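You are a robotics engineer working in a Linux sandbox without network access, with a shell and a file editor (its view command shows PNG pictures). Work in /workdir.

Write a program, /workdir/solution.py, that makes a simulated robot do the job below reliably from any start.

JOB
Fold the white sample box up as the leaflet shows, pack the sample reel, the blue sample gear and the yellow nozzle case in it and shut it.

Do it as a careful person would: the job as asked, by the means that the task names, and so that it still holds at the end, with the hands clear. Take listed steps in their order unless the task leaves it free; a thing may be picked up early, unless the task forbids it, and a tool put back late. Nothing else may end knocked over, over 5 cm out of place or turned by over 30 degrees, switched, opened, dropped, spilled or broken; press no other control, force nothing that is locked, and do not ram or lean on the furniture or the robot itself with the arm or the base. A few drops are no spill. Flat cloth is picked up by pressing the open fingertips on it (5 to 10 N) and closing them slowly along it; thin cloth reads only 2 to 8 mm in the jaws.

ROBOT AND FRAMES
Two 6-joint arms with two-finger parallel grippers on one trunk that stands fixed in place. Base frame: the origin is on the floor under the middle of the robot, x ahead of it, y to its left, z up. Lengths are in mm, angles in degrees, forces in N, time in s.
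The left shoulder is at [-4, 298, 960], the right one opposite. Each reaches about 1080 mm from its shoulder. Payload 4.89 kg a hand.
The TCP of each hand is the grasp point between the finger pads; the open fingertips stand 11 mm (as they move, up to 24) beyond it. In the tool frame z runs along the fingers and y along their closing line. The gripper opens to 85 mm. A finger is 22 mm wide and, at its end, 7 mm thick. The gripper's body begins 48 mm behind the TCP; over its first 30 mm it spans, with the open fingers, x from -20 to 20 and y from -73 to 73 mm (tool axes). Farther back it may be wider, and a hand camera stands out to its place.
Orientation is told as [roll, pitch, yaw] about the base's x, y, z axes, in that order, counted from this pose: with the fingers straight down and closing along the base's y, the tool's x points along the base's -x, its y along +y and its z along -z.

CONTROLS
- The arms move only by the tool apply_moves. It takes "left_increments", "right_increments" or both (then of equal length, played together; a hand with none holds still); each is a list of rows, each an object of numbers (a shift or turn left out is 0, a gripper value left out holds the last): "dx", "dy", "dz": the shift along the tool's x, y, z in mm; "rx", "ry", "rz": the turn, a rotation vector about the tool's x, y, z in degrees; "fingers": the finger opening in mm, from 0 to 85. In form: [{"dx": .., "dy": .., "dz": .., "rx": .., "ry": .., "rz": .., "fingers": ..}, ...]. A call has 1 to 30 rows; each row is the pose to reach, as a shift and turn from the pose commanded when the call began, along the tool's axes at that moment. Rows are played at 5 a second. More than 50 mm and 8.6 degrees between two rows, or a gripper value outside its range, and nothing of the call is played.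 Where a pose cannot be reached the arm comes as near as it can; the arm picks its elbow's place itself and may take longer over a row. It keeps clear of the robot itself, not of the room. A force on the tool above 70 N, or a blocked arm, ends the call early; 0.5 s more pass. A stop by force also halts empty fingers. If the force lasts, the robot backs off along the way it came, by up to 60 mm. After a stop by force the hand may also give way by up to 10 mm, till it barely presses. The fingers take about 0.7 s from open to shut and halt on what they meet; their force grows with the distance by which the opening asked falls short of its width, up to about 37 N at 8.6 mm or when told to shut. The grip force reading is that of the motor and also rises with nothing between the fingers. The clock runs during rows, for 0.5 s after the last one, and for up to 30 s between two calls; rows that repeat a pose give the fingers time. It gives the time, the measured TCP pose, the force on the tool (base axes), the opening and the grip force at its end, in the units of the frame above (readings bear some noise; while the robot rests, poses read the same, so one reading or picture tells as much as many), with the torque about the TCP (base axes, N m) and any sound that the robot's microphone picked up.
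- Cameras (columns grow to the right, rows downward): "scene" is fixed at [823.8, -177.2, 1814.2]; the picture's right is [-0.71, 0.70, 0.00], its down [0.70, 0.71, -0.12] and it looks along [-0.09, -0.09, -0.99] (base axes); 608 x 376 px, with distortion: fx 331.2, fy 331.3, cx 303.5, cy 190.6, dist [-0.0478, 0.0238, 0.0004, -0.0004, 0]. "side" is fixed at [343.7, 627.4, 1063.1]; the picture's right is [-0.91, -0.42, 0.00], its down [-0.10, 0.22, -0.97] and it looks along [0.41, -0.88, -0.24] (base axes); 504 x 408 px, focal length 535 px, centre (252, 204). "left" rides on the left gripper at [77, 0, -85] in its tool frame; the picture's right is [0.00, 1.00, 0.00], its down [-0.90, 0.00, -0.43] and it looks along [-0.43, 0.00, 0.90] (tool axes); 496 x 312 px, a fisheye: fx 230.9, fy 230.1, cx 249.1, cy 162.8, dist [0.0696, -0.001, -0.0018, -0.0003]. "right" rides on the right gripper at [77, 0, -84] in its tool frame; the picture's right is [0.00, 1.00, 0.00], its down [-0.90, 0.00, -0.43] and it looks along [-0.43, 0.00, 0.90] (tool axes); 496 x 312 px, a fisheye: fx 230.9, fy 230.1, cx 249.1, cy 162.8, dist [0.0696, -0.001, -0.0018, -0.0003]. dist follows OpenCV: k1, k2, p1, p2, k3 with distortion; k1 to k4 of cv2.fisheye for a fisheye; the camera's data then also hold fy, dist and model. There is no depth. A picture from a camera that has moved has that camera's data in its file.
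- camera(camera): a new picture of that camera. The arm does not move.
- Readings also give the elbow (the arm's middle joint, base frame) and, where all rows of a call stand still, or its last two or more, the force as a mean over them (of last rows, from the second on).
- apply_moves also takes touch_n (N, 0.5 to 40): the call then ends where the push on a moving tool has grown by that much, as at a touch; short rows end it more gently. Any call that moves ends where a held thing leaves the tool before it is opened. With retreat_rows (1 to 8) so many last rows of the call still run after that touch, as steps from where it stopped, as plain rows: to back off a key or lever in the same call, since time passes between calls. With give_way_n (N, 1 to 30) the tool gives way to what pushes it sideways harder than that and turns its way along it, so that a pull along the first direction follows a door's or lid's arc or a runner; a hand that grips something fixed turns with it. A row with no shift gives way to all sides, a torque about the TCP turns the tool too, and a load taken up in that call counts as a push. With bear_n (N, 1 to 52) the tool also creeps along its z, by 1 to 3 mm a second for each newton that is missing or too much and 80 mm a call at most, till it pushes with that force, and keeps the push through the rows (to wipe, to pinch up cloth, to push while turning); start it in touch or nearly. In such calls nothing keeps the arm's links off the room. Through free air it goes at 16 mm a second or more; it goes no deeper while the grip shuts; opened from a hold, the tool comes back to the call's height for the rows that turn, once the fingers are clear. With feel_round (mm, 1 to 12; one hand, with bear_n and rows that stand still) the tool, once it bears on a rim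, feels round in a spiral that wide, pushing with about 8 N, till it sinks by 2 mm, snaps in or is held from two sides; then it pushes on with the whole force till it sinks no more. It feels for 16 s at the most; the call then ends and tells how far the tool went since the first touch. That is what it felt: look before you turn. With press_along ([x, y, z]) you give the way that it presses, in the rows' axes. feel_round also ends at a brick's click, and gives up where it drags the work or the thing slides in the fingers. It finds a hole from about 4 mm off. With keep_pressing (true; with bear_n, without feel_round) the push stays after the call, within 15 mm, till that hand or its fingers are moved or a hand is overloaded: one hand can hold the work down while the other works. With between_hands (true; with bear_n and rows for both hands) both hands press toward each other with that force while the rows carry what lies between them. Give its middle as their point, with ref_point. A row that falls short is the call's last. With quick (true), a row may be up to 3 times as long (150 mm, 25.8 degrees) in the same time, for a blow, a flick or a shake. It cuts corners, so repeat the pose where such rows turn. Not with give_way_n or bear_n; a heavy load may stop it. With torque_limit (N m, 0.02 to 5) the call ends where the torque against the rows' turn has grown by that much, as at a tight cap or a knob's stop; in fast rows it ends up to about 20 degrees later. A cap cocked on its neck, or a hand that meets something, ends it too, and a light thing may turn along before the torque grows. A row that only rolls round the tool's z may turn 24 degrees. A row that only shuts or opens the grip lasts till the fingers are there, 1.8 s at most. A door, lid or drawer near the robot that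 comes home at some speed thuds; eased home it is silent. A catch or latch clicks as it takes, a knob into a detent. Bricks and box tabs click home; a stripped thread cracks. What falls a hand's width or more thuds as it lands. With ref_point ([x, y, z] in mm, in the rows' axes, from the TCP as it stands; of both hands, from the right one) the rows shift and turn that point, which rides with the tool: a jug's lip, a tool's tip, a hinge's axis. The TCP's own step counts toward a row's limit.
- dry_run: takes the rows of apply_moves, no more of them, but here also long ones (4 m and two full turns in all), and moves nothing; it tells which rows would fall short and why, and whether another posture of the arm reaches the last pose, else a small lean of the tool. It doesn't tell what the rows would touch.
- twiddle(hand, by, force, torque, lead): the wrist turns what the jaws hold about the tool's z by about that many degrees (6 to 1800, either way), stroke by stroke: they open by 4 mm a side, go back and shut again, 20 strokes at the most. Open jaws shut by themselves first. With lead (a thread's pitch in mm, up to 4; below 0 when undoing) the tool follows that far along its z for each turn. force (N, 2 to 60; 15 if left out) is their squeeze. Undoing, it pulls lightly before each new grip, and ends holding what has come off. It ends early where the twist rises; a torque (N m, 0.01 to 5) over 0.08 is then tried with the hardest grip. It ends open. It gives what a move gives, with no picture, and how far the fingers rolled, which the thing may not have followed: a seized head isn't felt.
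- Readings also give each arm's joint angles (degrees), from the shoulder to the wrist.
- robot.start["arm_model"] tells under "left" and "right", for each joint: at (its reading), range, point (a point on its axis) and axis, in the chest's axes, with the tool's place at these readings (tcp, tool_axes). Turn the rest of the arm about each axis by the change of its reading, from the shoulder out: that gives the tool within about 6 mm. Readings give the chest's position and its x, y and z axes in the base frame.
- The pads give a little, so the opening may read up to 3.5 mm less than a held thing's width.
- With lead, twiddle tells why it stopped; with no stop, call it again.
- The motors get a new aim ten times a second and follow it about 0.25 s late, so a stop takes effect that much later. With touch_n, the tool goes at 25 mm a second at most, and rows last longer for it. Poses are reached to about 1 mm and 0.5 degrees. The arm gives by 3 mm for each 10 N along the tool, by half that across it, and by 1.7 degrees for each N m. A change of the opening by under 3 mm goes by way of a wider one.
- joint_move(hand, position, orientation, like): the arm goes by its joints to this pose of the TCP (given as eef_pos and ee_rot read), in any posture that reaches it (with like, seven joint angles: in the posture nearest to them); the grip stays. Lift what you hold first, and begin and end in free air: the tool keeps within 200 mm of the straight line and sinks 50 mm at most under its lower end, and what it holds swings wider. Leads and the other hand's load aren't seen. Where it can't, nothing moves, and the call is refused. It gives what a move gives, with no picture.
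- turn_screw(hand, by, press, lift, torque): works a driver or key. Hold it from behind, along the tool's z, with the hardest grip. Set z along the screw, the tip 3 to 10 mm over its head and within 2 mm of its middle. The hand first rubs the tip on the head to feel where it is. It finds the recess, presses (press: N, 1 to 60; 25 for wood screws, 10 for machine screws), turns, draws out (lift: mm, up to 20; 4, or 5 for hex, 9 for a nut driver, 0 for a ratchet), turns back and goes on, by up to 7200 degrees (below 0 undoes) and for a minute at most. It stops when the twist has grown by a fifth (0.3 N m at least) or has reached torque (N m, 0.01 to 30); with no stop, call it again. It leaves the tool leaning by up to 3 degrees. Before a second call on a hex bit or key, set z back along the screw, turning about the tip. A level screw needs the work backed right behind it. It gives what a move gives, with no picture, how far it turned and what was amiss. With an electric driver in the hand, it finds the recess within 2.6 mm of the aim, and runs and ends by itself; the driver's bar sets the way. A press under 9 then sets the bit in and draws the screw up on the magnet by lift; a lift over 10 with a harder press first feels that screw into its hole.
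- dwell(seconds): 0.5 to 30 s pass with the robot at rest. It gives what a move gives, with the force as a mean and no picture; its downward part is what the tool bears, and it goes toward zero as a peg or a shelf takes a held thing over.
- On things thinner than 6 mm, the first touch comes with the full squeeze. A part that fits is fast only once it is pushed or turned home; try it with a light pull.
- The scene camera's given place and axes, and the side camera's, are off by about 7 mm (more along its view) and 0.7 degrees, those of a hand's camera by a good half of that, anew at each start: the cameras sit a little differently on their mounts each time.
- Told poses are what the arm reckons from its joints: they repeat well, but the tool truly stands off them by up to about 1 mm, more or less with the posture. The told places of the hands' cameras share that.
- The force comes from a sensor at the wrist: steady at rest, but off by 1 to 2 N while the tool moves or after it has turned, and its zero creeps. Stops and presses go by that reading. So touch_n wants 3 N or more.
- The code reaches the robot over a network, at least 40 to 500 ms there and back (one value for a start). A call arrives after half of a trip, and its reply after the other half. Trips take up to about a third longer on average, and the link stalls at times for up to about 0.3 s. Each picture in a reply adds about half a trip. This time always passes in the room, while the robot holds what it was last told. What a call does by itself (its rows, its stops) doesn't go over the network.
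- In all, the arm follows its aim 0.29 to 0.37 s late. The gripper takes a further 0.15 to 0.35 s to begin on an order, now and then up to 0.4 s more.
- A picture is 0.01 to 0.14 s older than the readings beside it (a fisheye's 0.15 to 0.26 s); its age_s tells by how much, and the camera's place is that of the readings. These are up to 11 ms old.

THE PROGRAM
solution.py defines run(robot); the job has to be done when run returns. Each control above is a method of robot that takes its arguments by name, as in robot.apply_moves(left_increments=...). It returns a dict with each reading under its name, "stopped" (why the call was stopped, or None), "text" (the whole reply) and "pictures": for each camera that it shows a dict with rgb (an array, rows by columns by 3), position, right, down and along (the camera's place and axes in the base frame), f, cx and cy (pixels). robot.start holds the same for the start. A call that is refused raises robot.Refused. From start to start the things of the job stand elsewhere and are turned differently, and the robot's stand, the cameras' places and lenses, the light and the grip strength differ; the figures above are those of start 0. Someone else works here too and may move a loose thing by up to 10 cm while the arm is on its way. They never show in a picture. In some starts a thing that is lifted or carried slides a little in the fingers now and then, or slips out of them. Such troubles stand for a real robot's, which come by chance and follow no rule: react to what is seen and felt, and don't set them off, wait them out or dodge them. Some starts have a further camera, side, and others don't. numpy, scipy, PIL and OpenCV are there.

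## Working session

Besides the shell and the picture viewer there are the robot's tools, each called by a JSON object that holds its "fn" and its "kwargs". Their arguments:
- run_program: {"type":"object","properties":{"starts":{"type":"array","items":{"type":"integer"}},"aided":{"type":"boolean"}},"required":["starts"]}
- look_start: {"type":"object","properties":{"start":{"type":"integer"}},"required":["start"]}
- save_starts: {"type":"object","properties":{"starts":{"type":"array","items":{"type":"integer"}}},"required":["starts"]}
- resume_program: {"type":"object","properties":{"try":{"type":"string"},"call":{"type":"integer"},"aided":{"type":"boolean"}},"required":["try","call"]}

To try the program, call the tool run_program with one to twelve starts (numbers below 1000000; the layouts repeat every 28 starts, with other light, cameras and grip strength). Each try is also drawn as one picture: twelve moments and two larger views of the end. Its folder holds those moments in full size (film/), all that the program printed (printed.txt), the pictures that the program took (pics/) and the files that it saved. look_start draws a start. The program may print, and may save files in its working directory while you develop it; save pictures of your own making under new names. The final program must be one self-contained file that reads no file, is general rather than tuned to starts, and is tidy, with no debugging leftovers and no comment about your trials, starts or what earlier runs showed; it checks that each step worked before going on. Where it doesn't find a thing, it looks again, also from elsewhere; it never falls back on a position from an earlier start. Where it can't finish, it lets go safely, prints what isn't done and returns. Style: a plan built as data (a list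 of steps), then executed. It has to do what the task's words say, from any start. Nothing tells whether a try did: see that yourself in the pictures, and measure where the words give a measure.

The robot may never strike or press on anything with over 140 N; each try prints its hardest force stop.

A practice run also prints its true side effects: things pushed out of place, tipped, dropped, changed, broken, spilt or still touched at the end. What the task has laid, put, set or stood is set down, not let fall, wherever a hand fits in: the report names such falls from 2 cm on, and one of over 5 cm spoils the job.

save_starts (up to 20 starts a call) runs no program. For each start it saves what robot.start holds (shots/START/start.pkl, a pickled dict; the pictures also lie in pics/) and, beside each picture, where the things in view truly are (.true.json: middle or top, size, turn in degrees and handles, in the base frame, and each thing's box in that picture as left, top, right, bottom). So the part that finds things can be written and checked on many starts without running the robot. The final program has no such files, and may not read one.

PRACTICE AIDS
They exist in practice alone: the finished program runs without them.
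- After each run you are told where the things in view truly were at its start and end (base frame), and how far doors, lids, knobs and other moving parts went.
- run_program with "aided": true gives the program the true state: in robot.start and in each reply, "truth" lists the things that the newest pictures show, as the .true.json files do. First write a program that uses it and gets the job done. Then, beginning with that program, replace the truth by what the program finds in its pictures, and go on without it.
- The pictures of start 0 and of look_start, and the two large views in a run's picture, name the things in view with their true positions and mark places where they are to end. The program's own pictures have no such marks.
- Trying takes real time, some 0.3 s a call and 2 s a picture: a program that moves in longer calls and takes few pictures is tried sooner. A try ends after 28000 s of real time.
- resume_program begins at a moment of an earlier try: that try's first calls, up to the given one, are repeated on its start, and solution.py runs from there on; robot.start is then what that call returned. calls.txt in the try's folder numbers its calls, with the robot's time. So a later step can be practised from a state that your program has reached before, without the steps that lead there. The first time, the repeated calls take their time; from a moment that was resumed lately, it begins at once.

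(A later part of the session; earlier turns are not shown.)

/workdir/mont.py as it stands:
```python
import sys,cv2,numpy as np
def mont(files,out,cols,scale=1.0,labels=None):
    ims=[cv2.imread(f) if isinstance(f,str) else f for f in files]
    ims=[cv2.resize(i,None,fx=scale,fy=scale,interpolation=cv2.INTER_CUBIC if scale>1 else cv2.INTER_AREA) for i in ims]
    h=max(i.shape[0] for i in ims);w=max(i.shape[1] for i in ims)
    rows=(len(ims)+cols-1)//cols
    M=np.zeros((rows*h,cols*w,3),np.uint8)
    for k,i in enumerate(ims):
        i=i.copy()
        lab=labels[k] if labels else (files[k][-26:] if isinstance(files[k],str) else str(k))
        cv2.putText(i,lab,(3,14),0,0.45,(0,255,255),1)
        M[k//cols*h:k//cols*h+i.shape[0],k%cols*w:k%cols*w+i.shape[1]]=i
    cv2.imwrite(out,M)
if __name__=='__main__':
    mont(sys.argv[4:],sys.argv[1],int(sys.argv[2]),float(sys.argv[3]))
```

```bash
cd /workdir; ls runs; cat runs/025_start12/log.txt | cut -c1-230 | tail -75
```

```text
003_start0
004_start4
005_start4
006_start4
007_start4
008_start4
009_start4
010_start12
011_start12
012_start12
013_start12
014_start12
015_start12
016_start12
017_start12
018_start12
019_start12
020_start12
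021_start12
022_start12
023_start4
023_start40
024_start12
025_start12
026_start12
027_start12
[25] a70 t=230.1 L [0.7, 10.5, 6.9] F[-1.3, 0.9, 29.6] w0.0 R [-0.2, -97.0, 64.1] F[-3.2, -4.9, 0.6] w38.1 | LS=84 RS=85 LF=87 RF=88 LB=84 RB=85 FW=74 WT=2 IW=49 [645.0, -18.0, 741.0] 3.0 0
[26] a85 t=231.4 L [0.7, 10.5, 6.9] F[-1.5, 0.9, 29.4] w0.0 R [0.2, -76.6, 60.5] F[-3.6, -5.6, 0.6] w38.1 | LS=84 RS=85 LF=90 RF=90 LB=84 RB=85 FW=90 WT=4 IW=56 [645.0, -18.0, 741.0] 3.0 0
[27] b85 t=232.6 L [0.7, 10.5, 6.9] F[-1.3, 0.9, 29.9] w0.0 R [0.4, -74.0, 55.5] F[-3.7, -5.3, 2.4] w38.1 | LS=84 RS=85 LF=90 RF=90 LB=84 RB=85 FW=89 WT=6 IW=69 [645.0, -18.0, 741.0] 3.0 0
[28] b97 t=233.8 L [0.7, 10.5, 6.9] F[-0.6, 1.4, 30.2] w0.0 R [0.4, -73.3, 51.6] F[-4.2, -4.6, 3.8] w38.1 | LS=84 RS=85 LF=90 RF=90 LB=84 RB=85 FW=89 WT=9 IW=81 [645.0, -18.0, 741.0] 3.0 0
[29] b107 t=235.0 L [0.7, 10.5, 6.9] F[-0.8, 1.3, 29.9] w0.0 R [0.4, -71.4, 46.3] F[-4.2, -6.7, 5.1] w38.1 | LS=84 RS=85 LF=93 RF=94 LB=84 RB=85 FW=91 WT=13 IW=94 [645.0, -18.0, 741.0] 3.0 0
[30] b117 t=236.2 L [0.7, 10.5, 6.8] F[-1.0, 1.2, 30.2] w0.0 R [0.6, -70.3, 41.0] F[-3.6, -5.0, 4.1] w38.1 | LS=84 RS=85 LF=91 RF=91 LB=84 RB=85 FW=90 WT=11 IW=110 [645.0, -18.0, 741.0] 3.0 0
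[31] b127 t=237.3 L [0.8, 10.5, 6.9] F[-0.5, 0.7, 29.7] w0.0 R [0.7, -71.4, 39.0] F[-5.4, -4.0, 8.3] w38.3 | LS=85 RS=85 LF=90 RF=90 LB=84 RB=85 FW=90 WT=13 IW=114 [645.0, -18.0, 741.0] 3.0 0
[32]  t=239.3 L [0.8, 10.5, 6.8] F[-0.7, 0.3, 30.0] w0.0 R [0.3, -56.6, 33.9] F[-4.5, -4.7, 1.7] w30.5 | LS=85 RS=85 LF=90 RF=90 LB=84 RB=85 FW=90 WT=9 IW=118 [645.0, -18.0, 741.0] 3.0 0
[33]  t=241.4 L [0.8, 10.5, 6.9] F[-1.0, 0.4, 30.4] w0.0 R [0.1, -57.2, 27.3] F[-3.1, -2.8, 0.5] w26.7 | LS=86 RS=86 LF=90 RF=90 LB=84 RB=85 FW=90 WT=16 IW=123 [645.0, -18.0, 741.0] 3.0 0 stopped in row 4 (right hand): the held th
[34]  t=242.8 L [0.8, 10.5, 6.9] F[-1.3, 0.4, 30.1] w0.0 R [0.1, -57.5, 27.6] F[-4.0, -2.5, 0.7] w26.5 | LS=86 RS=86 LF=90 RF=90 LB=84 RB=84 FW=90 WT=16 IW=123 [645.0, -18.0, 741.0] 3.0 0
[35]  t=244.9 L [0.8, 10.5, 6.9] F[-1.5, 0.1, 30.4] w0.0 R [-0.2, -60.4, 24.3] F[-2.3, -4.1, -0.1] w20.0 | LS=87 RS=87 LF=90 RF=90 LB=84 RB=84 FW=90 WT=28 IW=125 [645.0, -18.0, 741.0] 3.0 0 stopped in row 3 (right hand): the held 
[36]  t=246.3 L [0.8, 10.5, 6.9] F[-1.0, 0.1, 30.2] w0.0 R [-0.5, -61.1, 23.3] F[-3.7, -3.7, 2.4] w20.0 | LS=87 RS=87 LF=90 RF=90 LB=84 RB=84 FW=90 WT=27 IW=127 [645.0, -18.0, 741.0] 3.0 0
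[37]  t=247.7 L [0.8, 10.4, 6.9] F[-0.7, -0.2, 29.9] w0.0 R [-0.2, -64.2, 21.3] F[-3.2, -1.2, 0.8] w12.7 | LS=88 RS=88 LF=90 RF=90 LB=84 RB=84 FW=90 WT=40 IW=127 [645.0, -18.0, 741.0] 3.0 0
[38]  t=248.8 L [0.9, 10.4, 6.9] F[-1.1, -0.2, 30.1] w0.0 R [0.1, -66.0, 20.5] F[-4.4, -5.5, 0.4] w8.9 | LS=88 RS=88 LF=90 RF=90 LB=84 RB=84 FW=90 WT=47 IW=127 [645.0, -18.0, 741.0] 3.0 0 stopped in row 3 (right hand): the held th
[39]  t=250.2 L [0.9, 10.4, 6.9] F[-1.0, -0.3, 30.0] w0.0 R [-0.5, -66.5, 21.6] F[-2.8, -2.6, -1.8] w8.1 | LS=88 RS=88 LF=90 RF=90 LB=84 RB=84 FW=90 WT=50 IW=126 [645.0, -18.0, 741.0] 3.0 0
B done 39
box [645.  -18.4 740. ] 3.29
[40]  t=252.5 L [0.9, 10.6, 6.9] F[-1.3, 0.4, 29.9] w0.0 R [-0.5, -66.7, 23.2] F[-3.2, -3.0, 0.8] w18.4 | LS=88 RS=88 LF=90 RF=90 LB=84 RB=84 FW=90 WT=39 IW=126 [645.0, -18.0, 741.0] 3.0 0
[41]  t=254.5 L [0.9, 10.6, 6.8] F[-0.0, -0.1, 29.5] w0.0 R [-38.7, -67.5, 25.9] F[-3.8, -2.4, -0.5] w18.4 | LS=88 RS=88 LF=90 RF=90 LB=84 RB=84 FW=90 WT=40 IW=128 [645.0, -18.0, 741.0] 3.0 0
[42]  t=255.4 L [0.9, 10.6, 6.9] F[-1.1, -0.0, 29.7] w0.0 R [-38.5, -67.5, 26.1] F[-4.3, -2.6, -0.8] w18.4 | LS=88 RS=88 LF=90 RF=90 LB=84 RB=84 FW=90 WT=40 IW=128 [645.0, -18.0, 741.0] 3.0 0
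[43]  t=257.7 L [0.9, 10.4, 6.9] F[-0.8, -0.5, 30.1] w0.0 R [-39.3, -66.9, 26.0] F[-2.5, -0.2, 0.0] w7.6 | LS=88 RS=88 LF=90 RF=90 LB=84 RB=84 FW=90 WT=50 IW=127 [645.0, -18.0, 741.0] 3.0 0 stopped in row 5 (right hand): the held 
[44]  t=259.3 L [-1.8, 10.6, 28.2] F[0.6, -0.0, -0.4] w0.0 R [-38.9, -68.0, 26.7] F[-3.2, -4.2, 0.1] w7.3 | LS=88 RS=88 LF=90 RF=90 LB=84 RB=84 FW=90 WT=50 IW=127 BW=-1 [645.0, -19.0, 742.0] 4.0 0
[45]  t=260.5 L [-1.2, 10.8, 99.4] F[0.2, 0.7, -0.2] w0.0 R [-38.7, -68.0, 26.6] F[-3.9, -4.6, 0.2] w6.5 | LS=88 RS=88 LF=90 RF=90 LB=84 RB=84 FW=90 WT=53 IW=126 BW=-1 [645.0, -19.0, 742.0] 4.0 0
[46]  t=262.3 L [60.5, 79.8, 110.2] F[0.8, 0.1, 1.0] w0.0 R [-38.6, -68.1, 26.5] F[-3.9, -3.4, 0.0] w6.5 | LS=88 RS=88 LF=90 RF=90 LB=84 RB=84 FW=90 WT=54 IW=125 BW=-0 [646.0, -19.0, 741.0] 3.0 0
[47]  t=265.4 L [60.6, 79.6, 109.9] F[1.7, 2.9, 1.5] w0.0 R [-38.6, -68.1, 26.4] F[-3.5, -4.0, -0.1] w6.5 | LS=88 RS=88 LF=90 RF=90 LB=84 RB=84 FW=90 WT=54 IW=125 [646.0, -19.0, 741.0] 3.0 0
box [646.  -18.8 740. ] 3.43
[48]  t=267.1 L [27.6, -66.0, 70.0] F[1.2, 2.4, 1.6] w0.0 R [-39.9, -67.9, 26.5] F[-3.2, -3.8, 0.7] w5.9 | LS=88 RS=88 LF=90 RF=90 LB=84 RB=84 FW=90 WT=55 IW=125 [646.0, -19.0, 741.0] 3.0 0
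CLEAR touch 8 [-15. -67. 151.]
[49] touch t=268.8 L [27.8, -66.3, 58.2] F[0.7, -0.5, 0.6] w0.0 R [-39.9, -67.4, 26.4] F[-3.2, -3.9, 0.0] w5.9 | LS=88 RS=88 LF=90 RF=90 LB=84 RB=84 FW=90 WT=55 IW=124 [646.0, -19.0, 741.0] 3.0 0 stopped in row 1 (left hand): TOUC
[50] hold t=270.8 L [28.0, -66.6, 55.5] F[-6.0, 2.2, 25.2] w0.0 R [-39.7, -68.0, 26.3] F[-0.6, -6.0, 0.2] w6.8 | LS=89 RS=89 LF=90 RF=90 LB=84 RB=84 FW=90 WT=84 IW=97 BW=-1 [646.0, -19.0, 742.0] 3.0 1
[51]  t=277.2 L [28.5, -66.9, 55.3] F[-5.9, 3.0, 27.5] w0.0 R [-39.3, -67.9, 26.0] F[1.1, -5.6, 0.1] w6.8 | LS=89 RS=89 LF=90 RF=90 LB=84 RB=84 FW=90 WT=88 IW=93 BW=-1 [647.0, -19.0, 742.0] 3.0 1 heard: click, click
[52]  t=280.0 L [28.9, -68.0, 55.1] F[-4.4, 1.4, 27.0] w0.0 R [-39.0, -68.2, 26.0] F[-3.5, -4.3, 0.0] w16.5 | LS=89 RS=89 LF=90 RF=90 LB=84 RB=84 FW=90 WT=88 IW=92 BW=-2 [647.0, -19.0, 743.0] 3.0 1
[53] dwell t=285.6 L [29.5, -67.8, 55.3] F[-2.9, 0.6, 26.3] w0.0 R [-38.9, -68.2, 26.0] F[-3.8, -4.8, 0.4] w16.5 | LS=89 RS=89 LF=90 RF=90 LB=84 RB=84 FW=90 WT=88 IW=92 BW=-2 [648.0, -19.0, 742.0] 3.0 1
[54]  t=286.6 L [27.9, -66.3, 75.8] F[0.2, -1.4, -0.6] w0.0 R [-38.2, -68.1, 25.5] F[-3.0, -3.8, -0.8] w16.5 | LS=89 RS=89 LF=90 RF=90 LB=84 RB=84 FW=90 WT=87 IW=92 [648.0, -19.0, 741.0] 3.0 0
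[55]  t=287.6 L [27.8, -66.3, 100.5] F[0.8, -0.6, -0.2] w0.0 R [-38.3, -68.1, 25.7] F[-3.7, -4.3, -0.3] w16.5 | LS=89 RS=89 LF=90 RF=90 LB=84 RB=84 FW=90 WT=87 IW=92 [648.0, -19.0, 741.0] 3.0 0
[56]  t=290.8 L [60.4, 120.2, 111.2] F[-0.4, -2.9, -1.4] w0.0 R [-38.3, -67.9, 25.8] F[-3.3, -4.0, 0.5] w16.5 | LS=89 RS=89 LF=90 RF=90 LB=84 RB=84 FW=90 WT=87 IW=92 [648.0, -19.0, 741.0] 3.0 0
[57]  t=292.8 L [0.6, 329.7, 111.9] F[0.7, -3.3, -1.1] w0.0 R [-38.3, -68.0, 25.6] F[-3.0, -3.4, 0.4] w16.5 | LS=89 RS=89 LF=90 RF=90 LB=84 RB=84 FW=90 WT=87 IW=92 [648.0, -19.0, 741.0] 3.0 0
[58]  t=293.8 L [0.9, 329.8, 111.7] F[1.2, -3.5, -0.8] w0.0 R [-39.9, -67.9, 60.8] F[-3.1, -3.9, 0.4] w16.5 | LS=89 RS=89 LF=90 RF=90 LB=84 RB=84 FW=90 WT=87 IW=92 [648.0, -19.0, 741.0] 3.0 0
[59]  t=295.0 L [0.9, 329.6, 111.7] F[0.5, -2.6, -1.3] w0.0 R [-39.7, -67.7, 110.1] F[-3.4, -4.1, -0.1] w16.5 | LS=89 RS=89 LF=90 RF=90 LB=84 RB=84 FW=90 WT=87 IW=92 [648.0, -19.0, 741.0] 3.0 0
[60] pic t=295.0 L [0.9, 329.6, 111.7] F[0.5, -2.6, -1.3] w0.0 R [-39.7, -67.7, 110.1] F[-3.4, -4.1, -0.1] w16.5 | LS=89 RS=89 LF=90 RF=90 LB=84 RB=84 FW=90 WT=87 IW=92 [648.0, -19.0, 741.0] 3.0 0
C done 60
box [647.9 -18.9 740. ] 2.75
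[61]  t=298.4 L [-5.0, 329.9, 111.8] F[-0.1, -3.1, 0.0] w0.0 R [-1.0, 100.0, 109.8] F[-0.0, -0.4, -1.0] w0.0 | LS=89 RS=89 LB=84 RB=84 FW=90 WT=87 IW=92 [648.0, -19.0, 741.0] 3.0 0
[62]  t=300.9 L [-4.9, 329.9, 111.7] F[1.0, -2.7, -0.9] w0.0 R [-1.5, 140.9, 14.7] F[0.0, -1.3, -0.8] w0.0 | LS=89 RS=89 LB=84 RB=84 WT=87 IW=92 [648.0, -19.0, 741.0] 3.0 0
[63] touch t=302.4 L [-4.9, 329.9, 111.8] F[0.9, -2.8, -0.3] w0.0 R [-1.4, 140.9, 4.5] F[-0.3, 0.5, 1.8] w0.0 | LS=89 RS=89 LB=84 RB=84 WT=87 IW=92 [648.0, -19.0, 741.0] 3.0 0 stopped in row 1 (right hand): TOUCH's line, as far al
[64] hold t=304.4 L [-5.5, 329.8, 112.3] F[0.8, -2.7, -1.2] w0.0 R [-1.3, 140.8, 4.0] F[-7.6, -2.2, 29.0] w0.0 | LS=89 RS=89 LB=84 RB=84 WT=87 IW=92 LW=0 [648.0, -19.0, 741.0] 3.0 0
box [647.9 -18.7 740. ] 2.93
edge 44.0 45.7 [-1.1  5.6  2.5] -1.7
[71] lift t=316.6 L [0.3, 284.8, 33.9] F[-1.0, 3.2, 0.0] w0.0 R [-0.6, 140.7, 4.0] F[-6.2, -1.6, 28.2] w0.0 | LS=89 RS=89 LB=84 RB=84 WT=87 IW=92 LW=0 FL=67 [648.0, -19.0, 741.0] 3.0 0
[72] over t=320.5 L [0.3, 227.5, 7.6] F[-0.8, -0.5, 0.4] w0.0 R [-0.5, 140.7, 4.0] F[-5.3, -1.7, 28.2] w0.0 | LS=89 RS=89 LB=84 RB=84 WT=87 IW=93 LW=0 FL=171 [648.0, -19.0, 741.0] 3.0 0
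[73] dwell t=329.1 L [0.5, 227.5, 7.6] F[-0.3, -0.2, 0.1] w0.0 R [-0.4, 140.7, 3.9] F[-4.5, -0.8, 29.9] w0.0 | LS=89 RS=89 LB=84 RB=84 WT=87 IW=93 LW=0 RW=0 FL=171 [648.0, -19.0, 741.0] 3.0 0
[74] back t=331.5 L [0.7, 276.2, 33.3] F[-0.9, 0.0, -0.7] w0.0 R [-0.3, 140.7, 3.9] F[-5.0, -1.1, 30.3] w0.0 | LS=89 RS=89 LB=84 RB=84 WT=87 IW=93 LW=0 RW=0 FL=102 [648.0, -19.0, 741.0] 3.0 0
[75]  t=332.9 L [0.8, 276.2, 88.9] F[-0.9, -0.6, -1.4] w0.0 R [-0.3, 140.7, 3.9] F[-4.8, -1.1, 29.4] w0.0 | LS=89 RS=89 LB=84 RB=84 WT=87 IW=93 LW=0 RW=0 FL=102 [649.0, -19.0, 741.0] 3.0 0
[76] pic t=332.9 L [0.8, 276.2, 88.9] F[-0.9, -0.6, -1.4] w0.0 R [-0.3, 140.7, 3.9] F[-4.8, -1.1, 29.4] w0.0 | LS=89 RS=89 LB=84 RB=84 WT=87 IW=93 LW=0 RW=0 FL=102 [649.0, -19.0, 741.0] 3.0 0
box [648.6 -18.7 740. ] 2.93
[77]  t=336.3 L [1.0, 300.0, 89.2] F[-1.6, -5.9, -2.8] w0.0 R [-0.9, 140.9, 3.9] F[-5.2, -0.9, 30.1] w0.0 | LS=89 RS=89 LB=84 RB=84 WT=87 IW=93 LW=0 RW=0 FL=102 [649.0, -19.0, 741.0] 3.0 0
[78]  t=338.8 L [-129.0, 280.3, 89.4] F[-0.9, -5.9, -2.7] w0.0 R [-1.0, 141.0, 3.9] F[-5.5, -0.7, 30.2] w0.0 | LS=89 RS=89 LB=84 RB=84 WT=87 IW=93 LW=0 RW=0 FL=102 [649.0, -19.0, 741.0] 3.0 0
edge 43.5 46.3 [-8.4  0.6  5.8] -1.7
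[84] lift t=349.5 L [-109.8, 211.7, 32.1] F[-3.4, 0.9, 2.1] w0.0 R [1.3, 140.7, 3.8] F[0.3, 0.5, 28.8] w0.0 | LS=89 RS=89 LB=84 RB=84 WT=87 IW=93 LW=60 RW=0 FL=102 [649.0, -19.0, 741.0] 2.0 0
[85] over t=352.5 L [-54.8, 212.0, 7.7] F[-1.2, 1.6, 2.1] w0.0 R [1.3, 140.8, 3.8] F[0.4, 0.2, 29.6] w0.0 | LS=89 RS=89 LB=84 RB=84 WT=87 IW=93 LW=169 RW=0 FL=102 [649.0, -19.0, 741.0] 2.0 0
[86] dwell t=361.1 L [-54.7, 211.9, 7.7] F[-0.0, 1.1, 2.2] w0.0 R [1.3, 140.8, 3.8] F[1.0, 0.2, 29.7] w0.0 | LS=89 RS=89 LB=84 RB=84 WT=86 IW=93 LW=169 RW=0 FL=102 [649.0, -19.0, 741.0] 2.0 0
[87] back t=363.6 L [-100.5, 212.4, 32.3] F[0.0, 0.7, 0.3] w0.0 R [1.3, 140.8, 3.8] F[1.0, 0.3, 29.5] w0.0 | LS=89 RS=89 LB=84 RB=84 WT=86 IW=93 LW=101 RW=0 FL=102 [649.0, -19.0, 741.0] 2.0 0
[88]  t=364.9 L [-100.6, 211.8, 89.8] F[0.7, 0.4, 0.1] w0.0 R [1.3, 140.8, 3.8] F[0.7, -0.0, 29.3] w0.0 | LS=89 RS=89 LB=84 RB=84 WT=86 IW=93 LW=101 RW=0 FL=102 [649.0, -19.0, 741.0] 2.0 0
box [648.9 -18.7 740. ] 2.16
[89]  t=367.1 L [130.0, 279.9, 89.0] F[0.2, -0.0, 0.8] w0.0 R [-0.9, 140.9, 3.8] F[-1.2, 0.2, 29.5] w0.0 | LS=89 RS=89 LB=84 RB=84 IW=93 LW=101 RW=0 FL=102 [649.0, -19.0, 741.0] 2.0 0
edge 43.5 45.4 [3.2 1.  0.8] -1.8
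[95] lift t=378.5 L [109.5, 211.8, 33.0] F[2.8, 0.5, 1.7] w0.0 R [-1.2, 140.9, 3.8] F[-0.9, 0.0, 29.7] w0.0 | LS=89 RS=89 LB=84 RB=84 IW=93 LW=101 RW=63 FL=102 [649.0, -19.0, 741.0] 2.0 0
[96] over t=381.6 L [54.2, 211.8, 8.2] F[1.4, -0.5, 1.6] w0.0 R [-1.2, 140.9, 3.8] F[-0.5, 0.5, 29.7] w0.0 | LS=89 RS=89 LB=84 RB=84 WT=86 IW=93 LW=101 RW=169 FL=102 [649.0, -19.0, 741.0] 2.0 0
[97] dwell t=390.2 L [54.1, 212.1, 8.2] F[1.4, 0.2, 1.2] w0.0 R [-1.1, 141.0, 3.8] F[-0.3, 0.4, 29.1] w0.0 | LS=89 RS=89 LB=84 RB=84 WT=86 IW=93 LW=101 RW=169 FL=102 [649.0, -19.0, 741.0] 2.0 0
[98] back t=392.6 L [99.8, 212.1, 32.1] F[0.5, -0.0, 0.9] w0.0 R [-1.1, 141.0, 3.8] F[-0.5, 0.5, 29.2] w0.0 | LS=89 RS=89 LB=84 RB=84 IW=93 LW=101 RW=101 FL=102 [649.0, -19.0, 741.0] 2.0 0
[99]  t=394.0 L [99.8, 211.2, 90.4] F[0.7, 0.3, 0.0] w0.0 R [-1.1, 141.0, 3.8] F[-0.2, 0.1, 29.1] w0.0 | LS=89 RS=89 LB=84 RB=84 IW=93 LW=101 RW=101 FL=102 [649.0, -19.0, 741.0] 2.0 0
box [649.  -18.6 740. ] 2.43
[100]  t=397.2 L [0.5, 329.8, 110.3] F[1.1, 6.4, 2.2] w0.0 R [-0.6, 140.8, 3.8] F[-0.5, 0.3, 28.8] w0.0 | LS=89 RS=89 LB=84 RB=84 WT=86 IW=93 LW=101 RW=101 FL=102 [649.0, -19.0, 741.0] 2.0 0
[102] pic t=397.2 L [0.5, 329.8, 110.3] F[1.1, 6.4, 2.2] w0.0 R [-0.6, 140.8, 3.8] F[-0.5, 0.3, 28.8] w0.0 | LS=89 RS=89 LB=84 RB=84 WT=86 IW=93 LW=101 RW=101 FL=102 [649.0, -19.0, 741.0] 2.0 0
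D done 102
```

```bash
cd /workdir; cat runs/027_start12/log.txt | cut -c1-260; ls runs/027_start12 runs/027_start12/*; ls runs/024_start12
```

```text
box [649.  -18.6 740. ] 2.43
[1]  t=398.7 L [1.3, 329.7, 109.4] F[1.1, 5.1, 1.9] w0.0 R [-3.7, 140.6, 22.4] F[0.4, 1.4, 0.0] w0.0 | LS=89 RS=89 LB=84 RB=84 WT=86 IW=93 LW=101 RW=101 FL=102 [648.0, -19.0, 741.0] 2.0 0
[2]  t=400.1 L [1.2, 329.7, 109.5] F[1.5, 5.5, 0.8] w0.0 R [-3.7, 140.4, 110.3] F[-0.7, 0.9, 0.0] w0.0 | LS=89 RS=89 LB=84 RB=84 WT=86 IW=93 LW=101 RW=101 FL=102 [648.0, -19.0, 741.0] 2.0 0
[3] pic t=400.1 L [1.2, 329.7, 109.5] F[1.5, 5.5, 0.8] w0.0 R [-3.7, 140.4, 110.3] F[-0.7, 0.9, 0.0] w0.0 | LS=89 RS=89 LB=84 RB=84 WT=86 IW=93 LW=101 RW=101 FL=102 [648.0, -19.0, 741.0] 2.0 0
box [648.  -19.4 740. ] 2.43
[4]  t=403.5 L [2.3, 330.4, 109.6] F[1.2, 5.4, 1.5] w0.0 R [1.3, -67.3, 111.0] F[-3.4, -3.2, 2.3] w30.0 | LS=89 RS=89 LB=84 RB=84 FW=90 WT=86 IW=93 LW=101 RW=101 FL=102 [648.0, -19.0, 741.0] 2.0 0
[5]  t=404.9 L [2.3, 330.5, 109.6] F[0.6, 5.8, 1.2] w0.0 R [1.4, -67.4, 29.2] F[-3.8, -3.2, 2.2] w30.0 | LS=89 RS=89 LB=84 RB=84 FW=90 WT=86 IW=93 LW=101 RW=101 FL=102 [648.0, -19.0, 741.0] 2.0 0
[6]  t=407.1 L [2.3, 330.5, 109.5] F[0.7, 6.1, 1.1] w0.0 R [1.4, -67.4, 29.2] F[-3.5, -3.2, 2.3] w6.5 | LS=89 RS=89 LB=84 RB=84 FW=90 WT=87 IW=94 LW=101 RW=101 FL=102 [648.0, -19.0, 741.0] 2.0 0
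[7]  t=409.3 L [1.2, 316.4, 33.2] F[-0.9, 5.3, 0.8] w0.0 R [1.4, -67.4, 29.2] F[-3.3, -2.7, 1.7] w6.5 | LS=89 RS=89 LB=84 RB=84 FW=90 WT=87 IW=94 LW=101 RW=101 FL=102 [648.0, -19.0, 741.0] 3.0 0
[8]  t=411.0 L [1.1, 316.4, 32.8] F[-0.6, 5.2, 0.1] w0.0 R [1.3, -76.7, 28.3] F[-3.6, -3.9, 1.2] w6.5 | LS=89 RS=89 LB=84 RB=84 FW=90 WT=86 IW=94 BW=-2 LID=-1 LW=101 RW=101 FL=102 [649.0, -23.0, 765.0] 3.0 20
[9] pic t=411.0 L [1.1, 316.4, 32.8] F[-0.6, 5.2, 0.1] w0.0 R [1.3, -76.7, 28.3] F[-3.6, -3.9, 1.2] w6.5 | LS=89 RS=89 LB=84 RB=84 FW=90 WT=86 IW=94 BW=-2 LID=-1 LW=101 RW=101 FL=102 [649.0, -23.0, 765.0] 3.0 20
[10]  t=413.1 L [1.3, 225.6, 27.7] F[-0.5, 5.0, 0.2] w0.0 R [1.3, -77.0, 28.0] F[-3.4, -3.4, 1.4] w6.5 | LS=89 RS=89 LB=84 RB=84 FW=90 WT=86 IW=94 BW=-2 LID=-1 LW=101 RW=101 FL=102 [648.0, -23.0, 765.0] 3.0 20
[11]  t=415.7 L [1.5, 212.9, 85.6] F[-1.2, 4.8, 0.3] w0.0 R [1.7, -67.6, 29.3] F[-2.9, -3.2, 1.7] w6.5 | LS=89 RS=89 LB=84 RB=84 FW=90 WT=87 IW=94 LID=11 LW=101 RW=101 FL=102 [649.0, -19.0, 743.0] 2.0 1
[12] pic t=415.7 L [1.5, 212.9, 85.6] F[-1.2, 4.8, 0.3] w0.0 R [1.7, -67.6, 29.3] F[-2.9, -3.2, 1.7] w6.5 | LS=89 RS=89 LB=84 RB=84 FW=90 WT=87 IW=94 LID=11 LW=101 RW=101 FL=102 [649.0, -19.0, 743.0] 2.0 1
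[13]  t=418.9 L [1.6, 62.3, 155.8] F[0.1, 5.0, 1.1] w0.0 R [1.6, -67.6, 29.2] F[-3.0, -2.9, 1.9] w6.5 | LS=89 RS=89 RB=90 FW=90 WT=86 IW=94 BW=88 LID=10 LW=101 RW=101 FL=102 [649.0, -19.0, 742.0] 3.0 1
[14] dwell t=427.6 L [1.4, 62.1, 155.7] F[-0.3, 4.5, 0.6] w0.0 R [1.6, -67.7, 29.1] F[-3.3, -3.0, 2.0] w6.5 | LS=89 RS=89 RB=90 FW=90 WT=86 IW=94 BW=89 LID=8 LW=101 RW=101 FL=102 [649.0, -19.0, 742.0] 3.0 1
[15] pic t=427.6 L [1.4, 62.1, 155.7] F[-0.3, 4.5, 0.6] w0.0 R [1.6, -67.7, 29.1] F[-3.3, -3.0, 2.0] w6.5 | LS=89 RS=89 RB=90 FW=90 WT=86 IW=94 BW=89 LID=8 LW=101 RW=101 FL=102 [649.0, -19.0, 742.0] 3.0 1
[16]  t=431.1 L [1.3, 220.6, 74.3] F[-0.9, 4.6, 0.7] w0.0 R [1.2, -67.3, 29.1] F[-3.7, -3.5, 2.8] w6.5 | LS=89 RS=89 LB=86 RB=86 FW=90 WT=86 IW=94 LW=101 RW=101 FL=102 [648.0, -19.0, 741.0] 3.0 0
[17] pic t=431.1 L [1.3, 220.6, 74.3] F[-0.9, 4.6, 0.7] w0.0 R [1.2, -67.3, 29.1] F[-3.7, -3.5, 2.8] w6.5 | LS=89 RS=89 LB=86 RB=86 FW=90 WT=86 IW=94 LW=101 RW=101 FL=102 [648.0, -19.0, 741.0] 3.0 0
[18]  t=433.3 L [1.3, 220.4, 74.3] F[-0.5, 4.7, 0.6] w0.0 R [1.2, -67.3, 29.2] F[-4.1, -3.6, 2.6] w30.5 | LS=89 RS=89 LB=86 RB=86 FW=90 WT=85 IW=94 LW=101 RW=101 FL=102 [648.0, -19.0, 741.0] 3.0 0
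[19]  t=434.3 L [1.4, 220.5, 74.3] F[-1.1, 4.5, 0.7] w0.0 R [1.1, -67.1, 64.2] F[-3.0, -3.0, 2.2] w30.5 | LS=89 RS=89 LB=86 RB=86 FW=90 WT=85 IW=94 LW=101 RW=101 FL=102 [648.0, -19.0, 741.0] 3.0 0
[20]  t=435.5 L [1.4, 220.4, 74.3] F[-1.1, 4.1, 0.4] w0.0 R [1.4, -67.3, 110.0] F[-4.0, -2.8, 2.4] w30.5 | LS=89 RS=89 RB=86 FW=90 WT=85 IW=94 BW=40 LW=101 RW=101 FL=102 [648.0, -19.0, 741.0] 3.0 0
[21] pic t=435.5 L [1.4, 220.4, 74.3] F[-1.1, 4.1, 0.4] w0.0 R [1.4, -67.3, 110.0] F[-4.0, -2.8, 2.4] w30.5 | LS=89 RS=89 LB=86 RB=86 FW=90 IW=94 BW=40 LW=101 RW=101 FL=102 [648.0, -19.0, 741.0] 3.0 0
E1 21
box [648.  -18.6 740. ] 2.47
[22]  t=439.1 L [1.5, 219.6, 74.3] F[-0.7, 4.4, 0.1] w0.0 R [-0.2, -111.4, 95.9] F[-0.5, 0.6, -0.6] w50.5 | LS=89 RS=89 LB=86 RB=86 FW=90 IW=94 BW=40 LW=101 RW=101 FL=102 [648.0, -19.0, 741.0] 3.0 0
[23]  t=440.3 L [1.4, 219.5, 74.3] F[-1.0, 4.3, 0.4] w0.0 R [-0.5, -73.4, 51.8] F[-0.4, 1.0, 0.0] w50.5 | LS=89 RS=89 LB=86 RB=86 FW=90 IW=94 BW=40 LW=101 RW=101 FL=102 [648.0, -19.0, 741.0] 3.0 0
[24]  t=443.3 L [1.2, 86.1, 156.5] F[-1.1, 4.9, 0.3] w0.0 R [-0.4, -73.5, 51.8] F[0.1, 2.0, -0.7] w50.5 | LS=89 RS=89 LB=89 RB=89 FW=90 IW=94 BW=81 LID=5 LW=101 RW=101 FL=102 [649.0, -25.0, 741.0] 2.0 0
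[25]  t=445.7 L [1.4, 84.7, 72.9] F[-1.4, 5.7, 1.5] w0.0 R [-0.4, -73.5, 51.9] F[-0.9, 1.1, 0.1] w50.5 | LS=89 RS=89 LB=89 RB=89 FW=90 IW=94 BW=79 LID=4 LW=101 RW=101 FL=102 [649.0, -25.0, 741.0] 2.0 0
[26]  t=446.7 L [1.9, 79.7, 73.3] F[-1.3, 6.5, 0.8] w0.0 R [-0.3, -73.5, 51.9] F[-0.4, 0.2, -0.2] w50.5 | LS=89 RS=89 LB=89 RB=89 FW=90 IW=94 BW=83 LID=4 LW=101 RW=101 FL=102 [649.0, -25.0, 741.0] 2.0 0
[27] pic t=446.7 L [1.9, 79.7, 73.3] F[-1.3, 6.5, 0.8] w0.0 R [-0.3, -73.5, 51.9] F[-0.4, 0.2, -0.2] w50.5 | LS=89 RS=89 LB=89 RB=89 FW=90 IW=94 BW=83 LID=4 LW=101 RW=101 FL=102 [649.0, -25.0, 741.0] 2.0 0
[28]  t=448.1 L [1.3, 71.2, 73.5] F[-0.6, 6.3, 1.2] w0.0 R [-0.3, -73.5, 52.1] F[0.2, 0.6, 0.1] w50.5 | LS=89 RS=89 LB=90 RB=90 FW=90 IW=94 BW=90 LID=4 LW=101 RW=101 FL=102 [649.0, -26.0, 741.0] 2.0 0
[29]  t=449.3 L [1.4, 65.8, 72.5] F[0.1, 8.5, 1.6] w0.0 R [-0.3, -73.8, 52.1] F[-0.8, -1.2, -0.1] w50.5 | LS=89 RS=89 LB=90 RB=90 FW=90 IW=94 BW=90 LID=12 LW=101 RW=101 FL=102 [649.0, -27.0, 741.0] 2.0 0
[30]  t=450.4 L [2.0, 60.4, 70.2] F[1.0, 8.4, 4.5] w0.0 R [-0.4, -73.8, 52.3] F[-0.6, -1.0, 0.7] w50.5 | LS=89 RS=89 LB=90 RB=90 FW=90 IW=94 BW=90 LID=28 LW=101 RW=101 FL=102 [649.0, -27.0, 741.0] 2.0 0
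[31] pic t=450.4 L [2.0, 60.4, 70.2] F[1.0, 8.4, 4.5] w0.0 R [-0.4, -73.8, 52.3] F[-0.6, -1.0, 0.7] w50.5 | LS=89 RS=89 LB=90 RB=90 FW=90 IW=94 BW=90 LID=28 LW=101 RW=101 FL=102 [649.0, -27.0, 741.0] 2.0 0
[32]  t=451.9 L [1.9, 56.3, 65.7] F[1.3, 7.8, 3.5] w0.0 R [-0.4, -73.8, 52.3] F[-0.9, -0.4, 1.1] w50.5 | LS=89 RS=89 LB=90 RB=90 FW=90 IW=94 BW=90 LID=48 LW=101 RW=101 FL=102 [649.0, -27.0, 741.0] 2.0 0
[33]  t=453.1 L [1.9, 54.8, 62.5] F[1.8, 7.1, 5.7] w0.0 R [-0.4, -73.7, 52.3] F[-0.9, -0.2, 0.5] w50.5 | LS=89 RS=89 LB=90 RB=90 FW=90 IW=94 BW=90 LID=59 LW=101 RW=101 FL=102 [649.0, -27.0, 741.0] 2.0 0
[34]  t=454.3 L [1.7, 53.7, 62.3] F[-0.9, 10.6, 9.4] w0.0 R [-0.4, -73.7, 52.3] F[-0.5, -0.9, 0.3] w50.5 | LS=89 RS=89 LB=90 RB=90 FW=90 IW=94 BW=90 LID=64 LW=101 RW=101 FL=103 [649.0, -27.0, 741.0] 2.0 0
[35] pic t=454.3 L [1.7, 53.7, 62.3] F[-0.9, 10.6, 9.4] w0.0 R [-0.4, -73.7, 52.3] F[-0.5, -0.9, 0.3] w50.5 | LS=89 RS=89 LB=90 RB=90 FW=90 BW=90 LID=64 LW=101 RW=101 FL=103 [649.0, -27.0, 741.0] 2.0 0
[36]  t=455.7 L [1.9, 53.6, 62.6] F[-2.0, 12.7, 20.6] w0.0 R [-0.4, -73.9, 52.3] F[0.3, -1.6, -0.1] w50.5 | LS=89 RS=89 LB=90 RB=90 FW=90 BW=90 LID=64 LW=101 RW=101 FL=103 [649.0, -27.0, 741.0] 2.0 0
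[37]  t=456.9 L [2.1, 53.5, 63.2] F[-2.7, 12.6, 28.8] w0.0 R [-0.5, -73.8, 51.9] F[1.1, -1.9, -0.7] w50.5 | LS=89 RS=89 LB=90 RB=90 FW=90 BW=90 LID=64 LW=101 RW=101 FL=103 [649.0, -27.0, 741.0] 2.0 0
[38]  t=458.1 L [1.8, 52.3, 54.2] F[0.1, 6.5, 10.5] w0.0 R [-0.4, -91.4, 75.9] F[-0.4, 0.9, -0.9] w50.5 | LS=90 RS=90 LB=90 RB=90 FW=90 BW=90 LID=94 LW=101 RW=101 FL=105 [649.0, -27.0, 741.0] 2.0 0
[39]  t=460.1 L [1.9, 52.2, 54.2] F[0.2, 7.0, 10.1] w0.0 R [-0.2, -35.5, 79.3] F[-0.2, 0.6, -0.1] w50.5 | LS=90 RS=90 LB=90 RB=90 FW=90 BW=90 LID=94 LW=101 RW=101 FL=105 [649.0, -27.0, 741.0] 2.0 0
[40] touch t=461.9 L [1.9, 52.2, 54.2] F[0.1, 5.7, 10.1] w0.0 R [0.2, -35.1, 54.7] F[0.4, 1.0, 0.3] w50.5 | LS=90 RS=90 LB=90 RB=90 FW=90 BW=90 LID=94 LW=101 RW=101 FL=105 [649.0, -27.0, 741.0] 2.0 0
[41] hold t=463.9 L [2.1, 52.0, 54.1] F[1.4, 5.5, 8.7] w0.0 R [0.4, -35.2, 50.9] F[-2.3, 0.6, 9.3] w50.8 | LS=90 RS=90 LB=90 RB=90 FW=90 BW=90 LID=94 LW=101 RW=101 FL=106 [649.0, -27.0, 741.0] 2.0 0
[42] dwell t=474.5 L [2.2, 51.9, 54.1] F[1.6, 5.3, 8.6] w0.0 R [0.5, -35.2, 50.6] F[-2.7, 0.7, 11.5] w50.8 | LS=90 RS=90 LB=90 RB=90 FW=90 BW=90 LID=94 LW=103 RW=103 FL=107 [649.0, -27.0, 741.0] 2.0 0
[43] pic t=474.5 L [2.2, 51.9, 54.1] F[1.6, 5.3, 8.6] w0.0 R [0.5, -35.2, 50.6] F[-2.7, 0.7, 11.5] w50.8 | LS=90 RS=90 LB=90 RB=90 FW=90 IW=94 BW=90 LID=94 LW=103 RW=103 FL=107 [649.0, -27.0, 741.0] 2.0 0
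[44]  t=475.7 L [1.5, 53.7, 85.4] F[1.7, 6.0, 1.4] w0.0 R [0.5, -35.4, 50.6] F[-0.0, 2.1, 8.7] w50.5 | LS=90 RS=90 LB=90 RB=90 FW=90 IW=94 BW=90 LID=94 LW=103 RW=103 FL=107 [649.0, -27.0, 741.0] 2.0 0
[45]  t=476.9 L [1.8, 53.1, 150.2] F[1.0, 5.7, 1.0] w0.0 R [0.6, -35.4, 50.5] F[-2.4, 0.9, 11.1] w50.8 | LS=90 RS=90 LB=90 RB=90 FW=90 IW=94 BW=90 LID=94 LW=103 RW=103 FL=107 [649.0, -27.0, 741.0] 2.0 0
[46] pic t=476.9 L [1.8, 53.1, 150.2] F[1.0, 5.7, 1.0] w0.0 R [0.6, -35.4, 50.5] F[-2.4, 0.9, 11.1] w50.8 | LS=90 RS=90 LB=90 RB=90 FW=90 IW=94 BW=90 LID=94 LW=103 RW=103 FL=107 [649.0, -27.0, 741.0] 2.0 0
[47]  t=478.3 L [1.7, 53.1, 150.1] F[0.9, 5.5, 1.9] w0.0 R [0.3, -35.6, 81.9] F[-1.2, 1.0, 0.5] w50.5 | LS=90 RS=90 LB=90 RB=90 FW=90 IW=94 BW=87 LID=81 LW=101 RW=101 FL=102 [649.0, -28.0, 741.0] 2.0 0
[48]  t=479.5 L [1.8, 53.1, 150.1] F[0.1, 5.7, 1.4] w0.0 R [-0.1, -35.5, 149.2] F[-0.0, 1.3, -0.2] w50.5 | LS=90 RS=90 LB=89 RB=89 FW=90 IW=94 BW=84 LID=60 LW=101 RW=101 FL=102 [649.0, -28.0, 741.0] 2.0 0
[49] dwell t=483.1 L [1.7, 53.1, 150.2] F[0.2, 5.7, 1.7] w0.0 R [-0.1, -35.4, 149.2] F[-0.7, 0.8, -0.2] w50.5 | LS=90 RS=90 LB=89 RB=89 FW=90 IW=94 BW=84 LID=60 LW=101 RW=101 FL=102 [649.0, -28.0, 741.0] 2.0 0
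[50] pic t=483.1 L [1.7, 53.1, 150.2] F[0.2, 5.7, 1.7] w0.0 R [-0.1, -35.4, 149.2] F[-0.7, 0.8, -0.2] w50.5 | LS=90 RS=90 LB=89 RB=89 FW=90 IW=94 BW=84 LID=60 LW=101 RW=101 FL=102 [649.0, -28.0, 741.0] 2.0 0
runs/027_start12/calls.txt
runs/027_start12/film.png
runs/027_start12/log.txt
runs/027_start12/printed.txt
runs/027_start12/solution.py

runs/027_start12:
calls.txt
film
film.png
log.txt
pics
printed.txt
solution.py

runs/027_start12/film:
00_397s.png
01_398s.png
02_398s.png
03_400s.png
04_400s.png
05_428s.png
06_428s.png
07_436s.png
08_436s.png
09_460s.png
10_460s.png
11_483s.png

runs/027_start12/pics:
205_scene.json
205_scene.png
208_scene.json
208_scene.png
214_side.json
214_side.png
217_side.json
217_side.png
221_side.json
221_side.png
223_side.json
223_side.png
227_scene.json
227_scene.png
233_side.json
233_side.png
237_side.json
237_side.png
241_side.json
241_side.png
250_side.json
250_side.png
253_side.json
253_side.png
257_side.json
257_side.png
calls.txt
film
film.png
log.txt
pics
printed.txt
solution.py
```

View /workdir/start0/pics/000_scene.png

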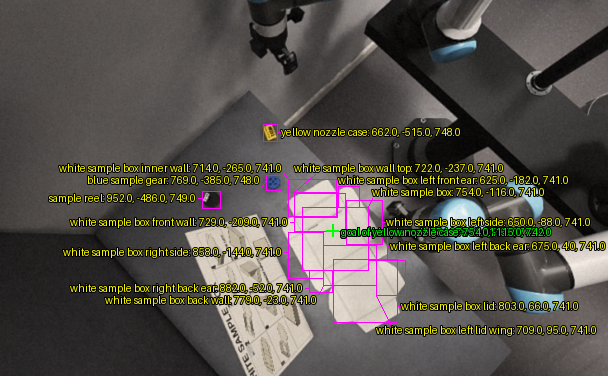

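```bash
cd /workdir; ls -t v | head -80; cat shots/0/pics/000_scene.true.json | head -c 5000; cat runs/027_start12/printed.txt
```

```text
a.png
b.png
{"time_s": 0.0, "things": [{"name": "white sample box", "centre": [754.0, -116.0, 741.0], "size": [162.0, 139.0, 2.0], "yaw": -15.0, "tilt": 0, "foot_top_z": [740.0, 742.0], "box": [302, 207, 368, 270]}, {"name": "sample reel", "centre": [952.0, -486.0, 749.0], "size": [54.0, 54.0, 18.0], "yaw": 25.0, "tilt": 0, "foot_top_z": [740.0, 758.0], "box": [202, 191, 220, 208]}, {"name": "white sample box inside", "top": [754.0, -115.0, 742.0], "size": [136.0, 106.0], "yaw": -15.0}, {"name": "blue sample gear", "centre": [769.0, -385.0, 748.0], "size": [48.0, 48.0, 16.0], "yaw": 1.0, "tilt": 0, "foot_top_z": [740.0, 756.0], "box": [266, 175, 281, 190]}, {"name": "yellow nozzle case", "centre": [662.0, -515.0, 748.0], "size": [50.0, 32.0, 17.0], "yaw": 68.0, "tilt": 0, "foot_top_z": [740.0, 757.0], "box": [263, 124, 277, 141]}, {"name": "white sample box left back ear", "centre": [675.0, 4.0, 741.0], "handles": [[691.0, 22.0, 741.0]], "moves": "turns", "axis": [0.97, -0.26, 0.0], "pivot": [667.0, -23.0, 741.0], "now": 0.0, "shut_open": [90.0, 0.0], "box": [368, 236, 387, 260]}, {"name": "white sample box left side", "centre": [650.0, -88.0, 741.0], "moves": "turns", "axis": [0.26, 0.97, 0.0], "pivot": [676.0, -95.0, 741.0], "now": -0.0, "shut_open": [90.0, 0.0], "box": [346, 200, 382, 244]}, {"name": "white sample box left lid wing", "centre": [709.0, 95.0, 741.0], "handles": [[696.0, 112.0, 741.0]], "moves": "turns", "axis": [0.26, 0.97, 0.0], "pivot": [728.0, 86.0, 741.0], "now": 0.0, "shut_open": [90.0, 0.0], "box": [376, 260, 405, 295]}, {"name": "white sample box back wall", "centre": [779.0, -23.0, 741.0], "moves": "turns",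 "axis": [0.97, -0.26, 0.0], "pivot": [772.0, -49.0, 741.0], "now": -0.0, "shut_open": [90.0, 0.0], "box": [323, 245, 376, 285]}, {"name": "white sample box left front ear", "centre": [625.0, -182.0, 741.0], "handles": [[630.0, -206.0, 741.0]], "moves": "turns", "axis": [-0.97, 0.26, 0.0], "pivot": [632.0, -153.0, 741.0], "now": -0.0, "shut_open": [90.0, 0.0], "box": [338, 186, 359, 207]}, {"name": "white sample box lid", "centre": [803.0, 66.0, 741.0], "moves": "turns", "axis": [0.97, -0.26, 0.0], "pivot": [786.0, 2.0, 741.0], "now": 0.0, "shut_open": [90.0, 0.0], "box": [333, 259, 397, 322]}, {"name": "white sample box front wall", "centre": [729.0, -209.0, 741.0], "moves": "turns", "axis": [-0.97, 0.26, 0.0], "pivot": [736.0, -184.0, 741.0], "now": -0.0, "shut_open": [90.0, 0.0], "box": [294, 193, 345, 231]}, {"name": "white sample box wall top", "centre": [722.0, -237.0, 741.0], "moves": "turns", "axis": [-0.97, 0.26, 0.0], "pivot": [722.0, -235.0, 741.0], "now": -0.0, "shut_open": [90.0, 0.0], "box": [294, 192, 337, 217]}, {"name": "white sample box inner wall", "centre": [714.0, -265.0, 741.0], "handles": [[709.0, -282.0, 741.0]], "moves": "turns", "axis": [-0.97, 0.26, 0.0], "pivot": [721.0, -239.0, 741.0], "now": -0.0, "shut_open": [90.0, 0.0], "box": [288, 179, 336, 216]}, {"name": "white sample box right back ear", "centre": [882.0, -52.0, 741.0], "handles": [[884.0, -30.0, 741.0]], "moves": "turns", "axis": [0.97, -0.26, 0.0], "pivot": [876.0, -79.0, 741.0], "now": 0.0, "shut_open": [90.0, 0.0], "box": [309, 270, 332, 292]}, {"name": "white sample box right side", "centre": [858.0, -144.0, 741.0], "moves": "turns", "axis": [-0.26, -0.97, 0.0], "pivot": [832.0, -137.0, 741.0], "now": -0.0, "shut_open": [90.0, 0.0], "box": [288, 232, 323, 278]}]}
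```

```bash
cd /workdir; ls runs/003_start0/pics pics | head -60; cat pv ll; cat camlib.py
```

```text
pics:

runs/003_start0/pics:
000_left.json
000_left.png
000_right.json
000_right.png
000_scene.json
000_scene.png
000_side.json
000_side.png
002_left.json
002_left.png
004_left.json
004_left.png
007_left.json
007_left.png
009_left.json
009_left.png
011_left.json
011_left.png
014_left.json
014_left.png
016_left.json
016_left.png
#!/usr/bin/env python3
# pv cam [n last] [crop size] : montage of the last run's pictures cropped round the box
import sys,glob,re,cv2,numpy as np
sys.path.insert(0,'/workdir')
from camlib import *
from mont import mont
import os
d=os.environ.get('D') or sorted(glob.glob('/workdir/runs/*/'),key=lambda s:int(s.split('/')[-2].split('_')[0]))[-1]
cams=sys.argv[1].split(','); n=int(sys.argv[2]) if len(sys.argv)>2 else 6; S=float(sys.argv[3]) if len(sys.argv)>3 else 170
b=[l for l in open(d+'/log.txt') if l.startswith('box')][-1]; o=np.array([float(x) for x in re.findall(r'-?\d+\.?\d*',b)[:3]])+[0,0,50]
F=sorted(f for c in cams for f in glob.glob(d+f'/pics/*_{c}.png'))[-n:]; ims=[]
for f in F:
    c=load(f); im=c['rgb'][:,:,::-1]
    if c.get('model')!='fisheye':
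        u=project(c,o); r=S*c['f']/np.linalg.norm(o-c['position']); k=210/r
        im=cv2.warpAffine(im,np.array([[k,0,240-k*u[0]],[0,k,180-k*u[1]]]),(496,340),flags=cv2.INTER_CUBIC)
    ims.append(im.copy())
mont(ims,'/workdir/v/a.png',min(3,len(ims)) if len(ims)!=4 else 2,1,[f.split('/')[-1] for f in F])
#!/bin/bash
d=$(ls -d /workdir/runs/*/ | sort -V | tail -1); echo $d; cut -c1-${2:-330} $d/log.txt | tail -${1:-100}
import numpy as np, cv2, json
def load(fn):
    d=json.load(open(fn[:-4]+'.json')); d={k:(np.array(v) if isinstance(v,list) else v) for k,v in d.items()}
    d['rgb']=cv2.imread(fn)[:,:,::-1].copy(); return d
def project(c,P):
    P=np.asarray(P,float)-c['position']
    x,y,z=P@c['right'],P@c['down'],P@c['along']
    k=c.get('dist'); fy=c.get('fy',c['f'])
    if c.get('model')=='fisheye':
        r=np.hypot(x,y)+1e-9; t=np.arctan2(r,z); t2=t*t
        s=t*(1+t2*(k[0]+t2*(k[1]+t2*(k[2]+t2*k[3]))))/r; u,v=x*s,y*s
    else:
        z=np.maximum(z,1e-3); u,v=x/z,y/z
        if k is not None:
            r2=u*u+v*v; s=1+r2*(k[0]+r2*(k[1]+r2*k[4]))
            u,v=u*s+2*k[2]*u*v+k[3]*(r2+2*u*u),v*s+k[2]*(r2+2*v*v)+2*k[3]*u*v
    return np.stack([c['f']*u+c['cx'],fy*v+c['cy']],-1)
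def ortho(c,o,ex,ey,w,h,s=1.0):
    U,V=np.meshgrid(np.arange(int(w*s))/s,np.arange(int(h*s))/s)
    P=np.array(o)+U[...,None]*np.array(ex)+V[...,None]*np.array(ey)
    m=project(c,P).astype(np.float32)
    return cv2.remap(c['rgb'],m[...,0],m[...,1],cv2.INTER_CUBIC)
```

```bash
cd /workdir; python3 mont.py v/a.png 2 1.3 runs/003_start0/pics/0{02,04,07,09}_left.png
```

```text
(no output)
```

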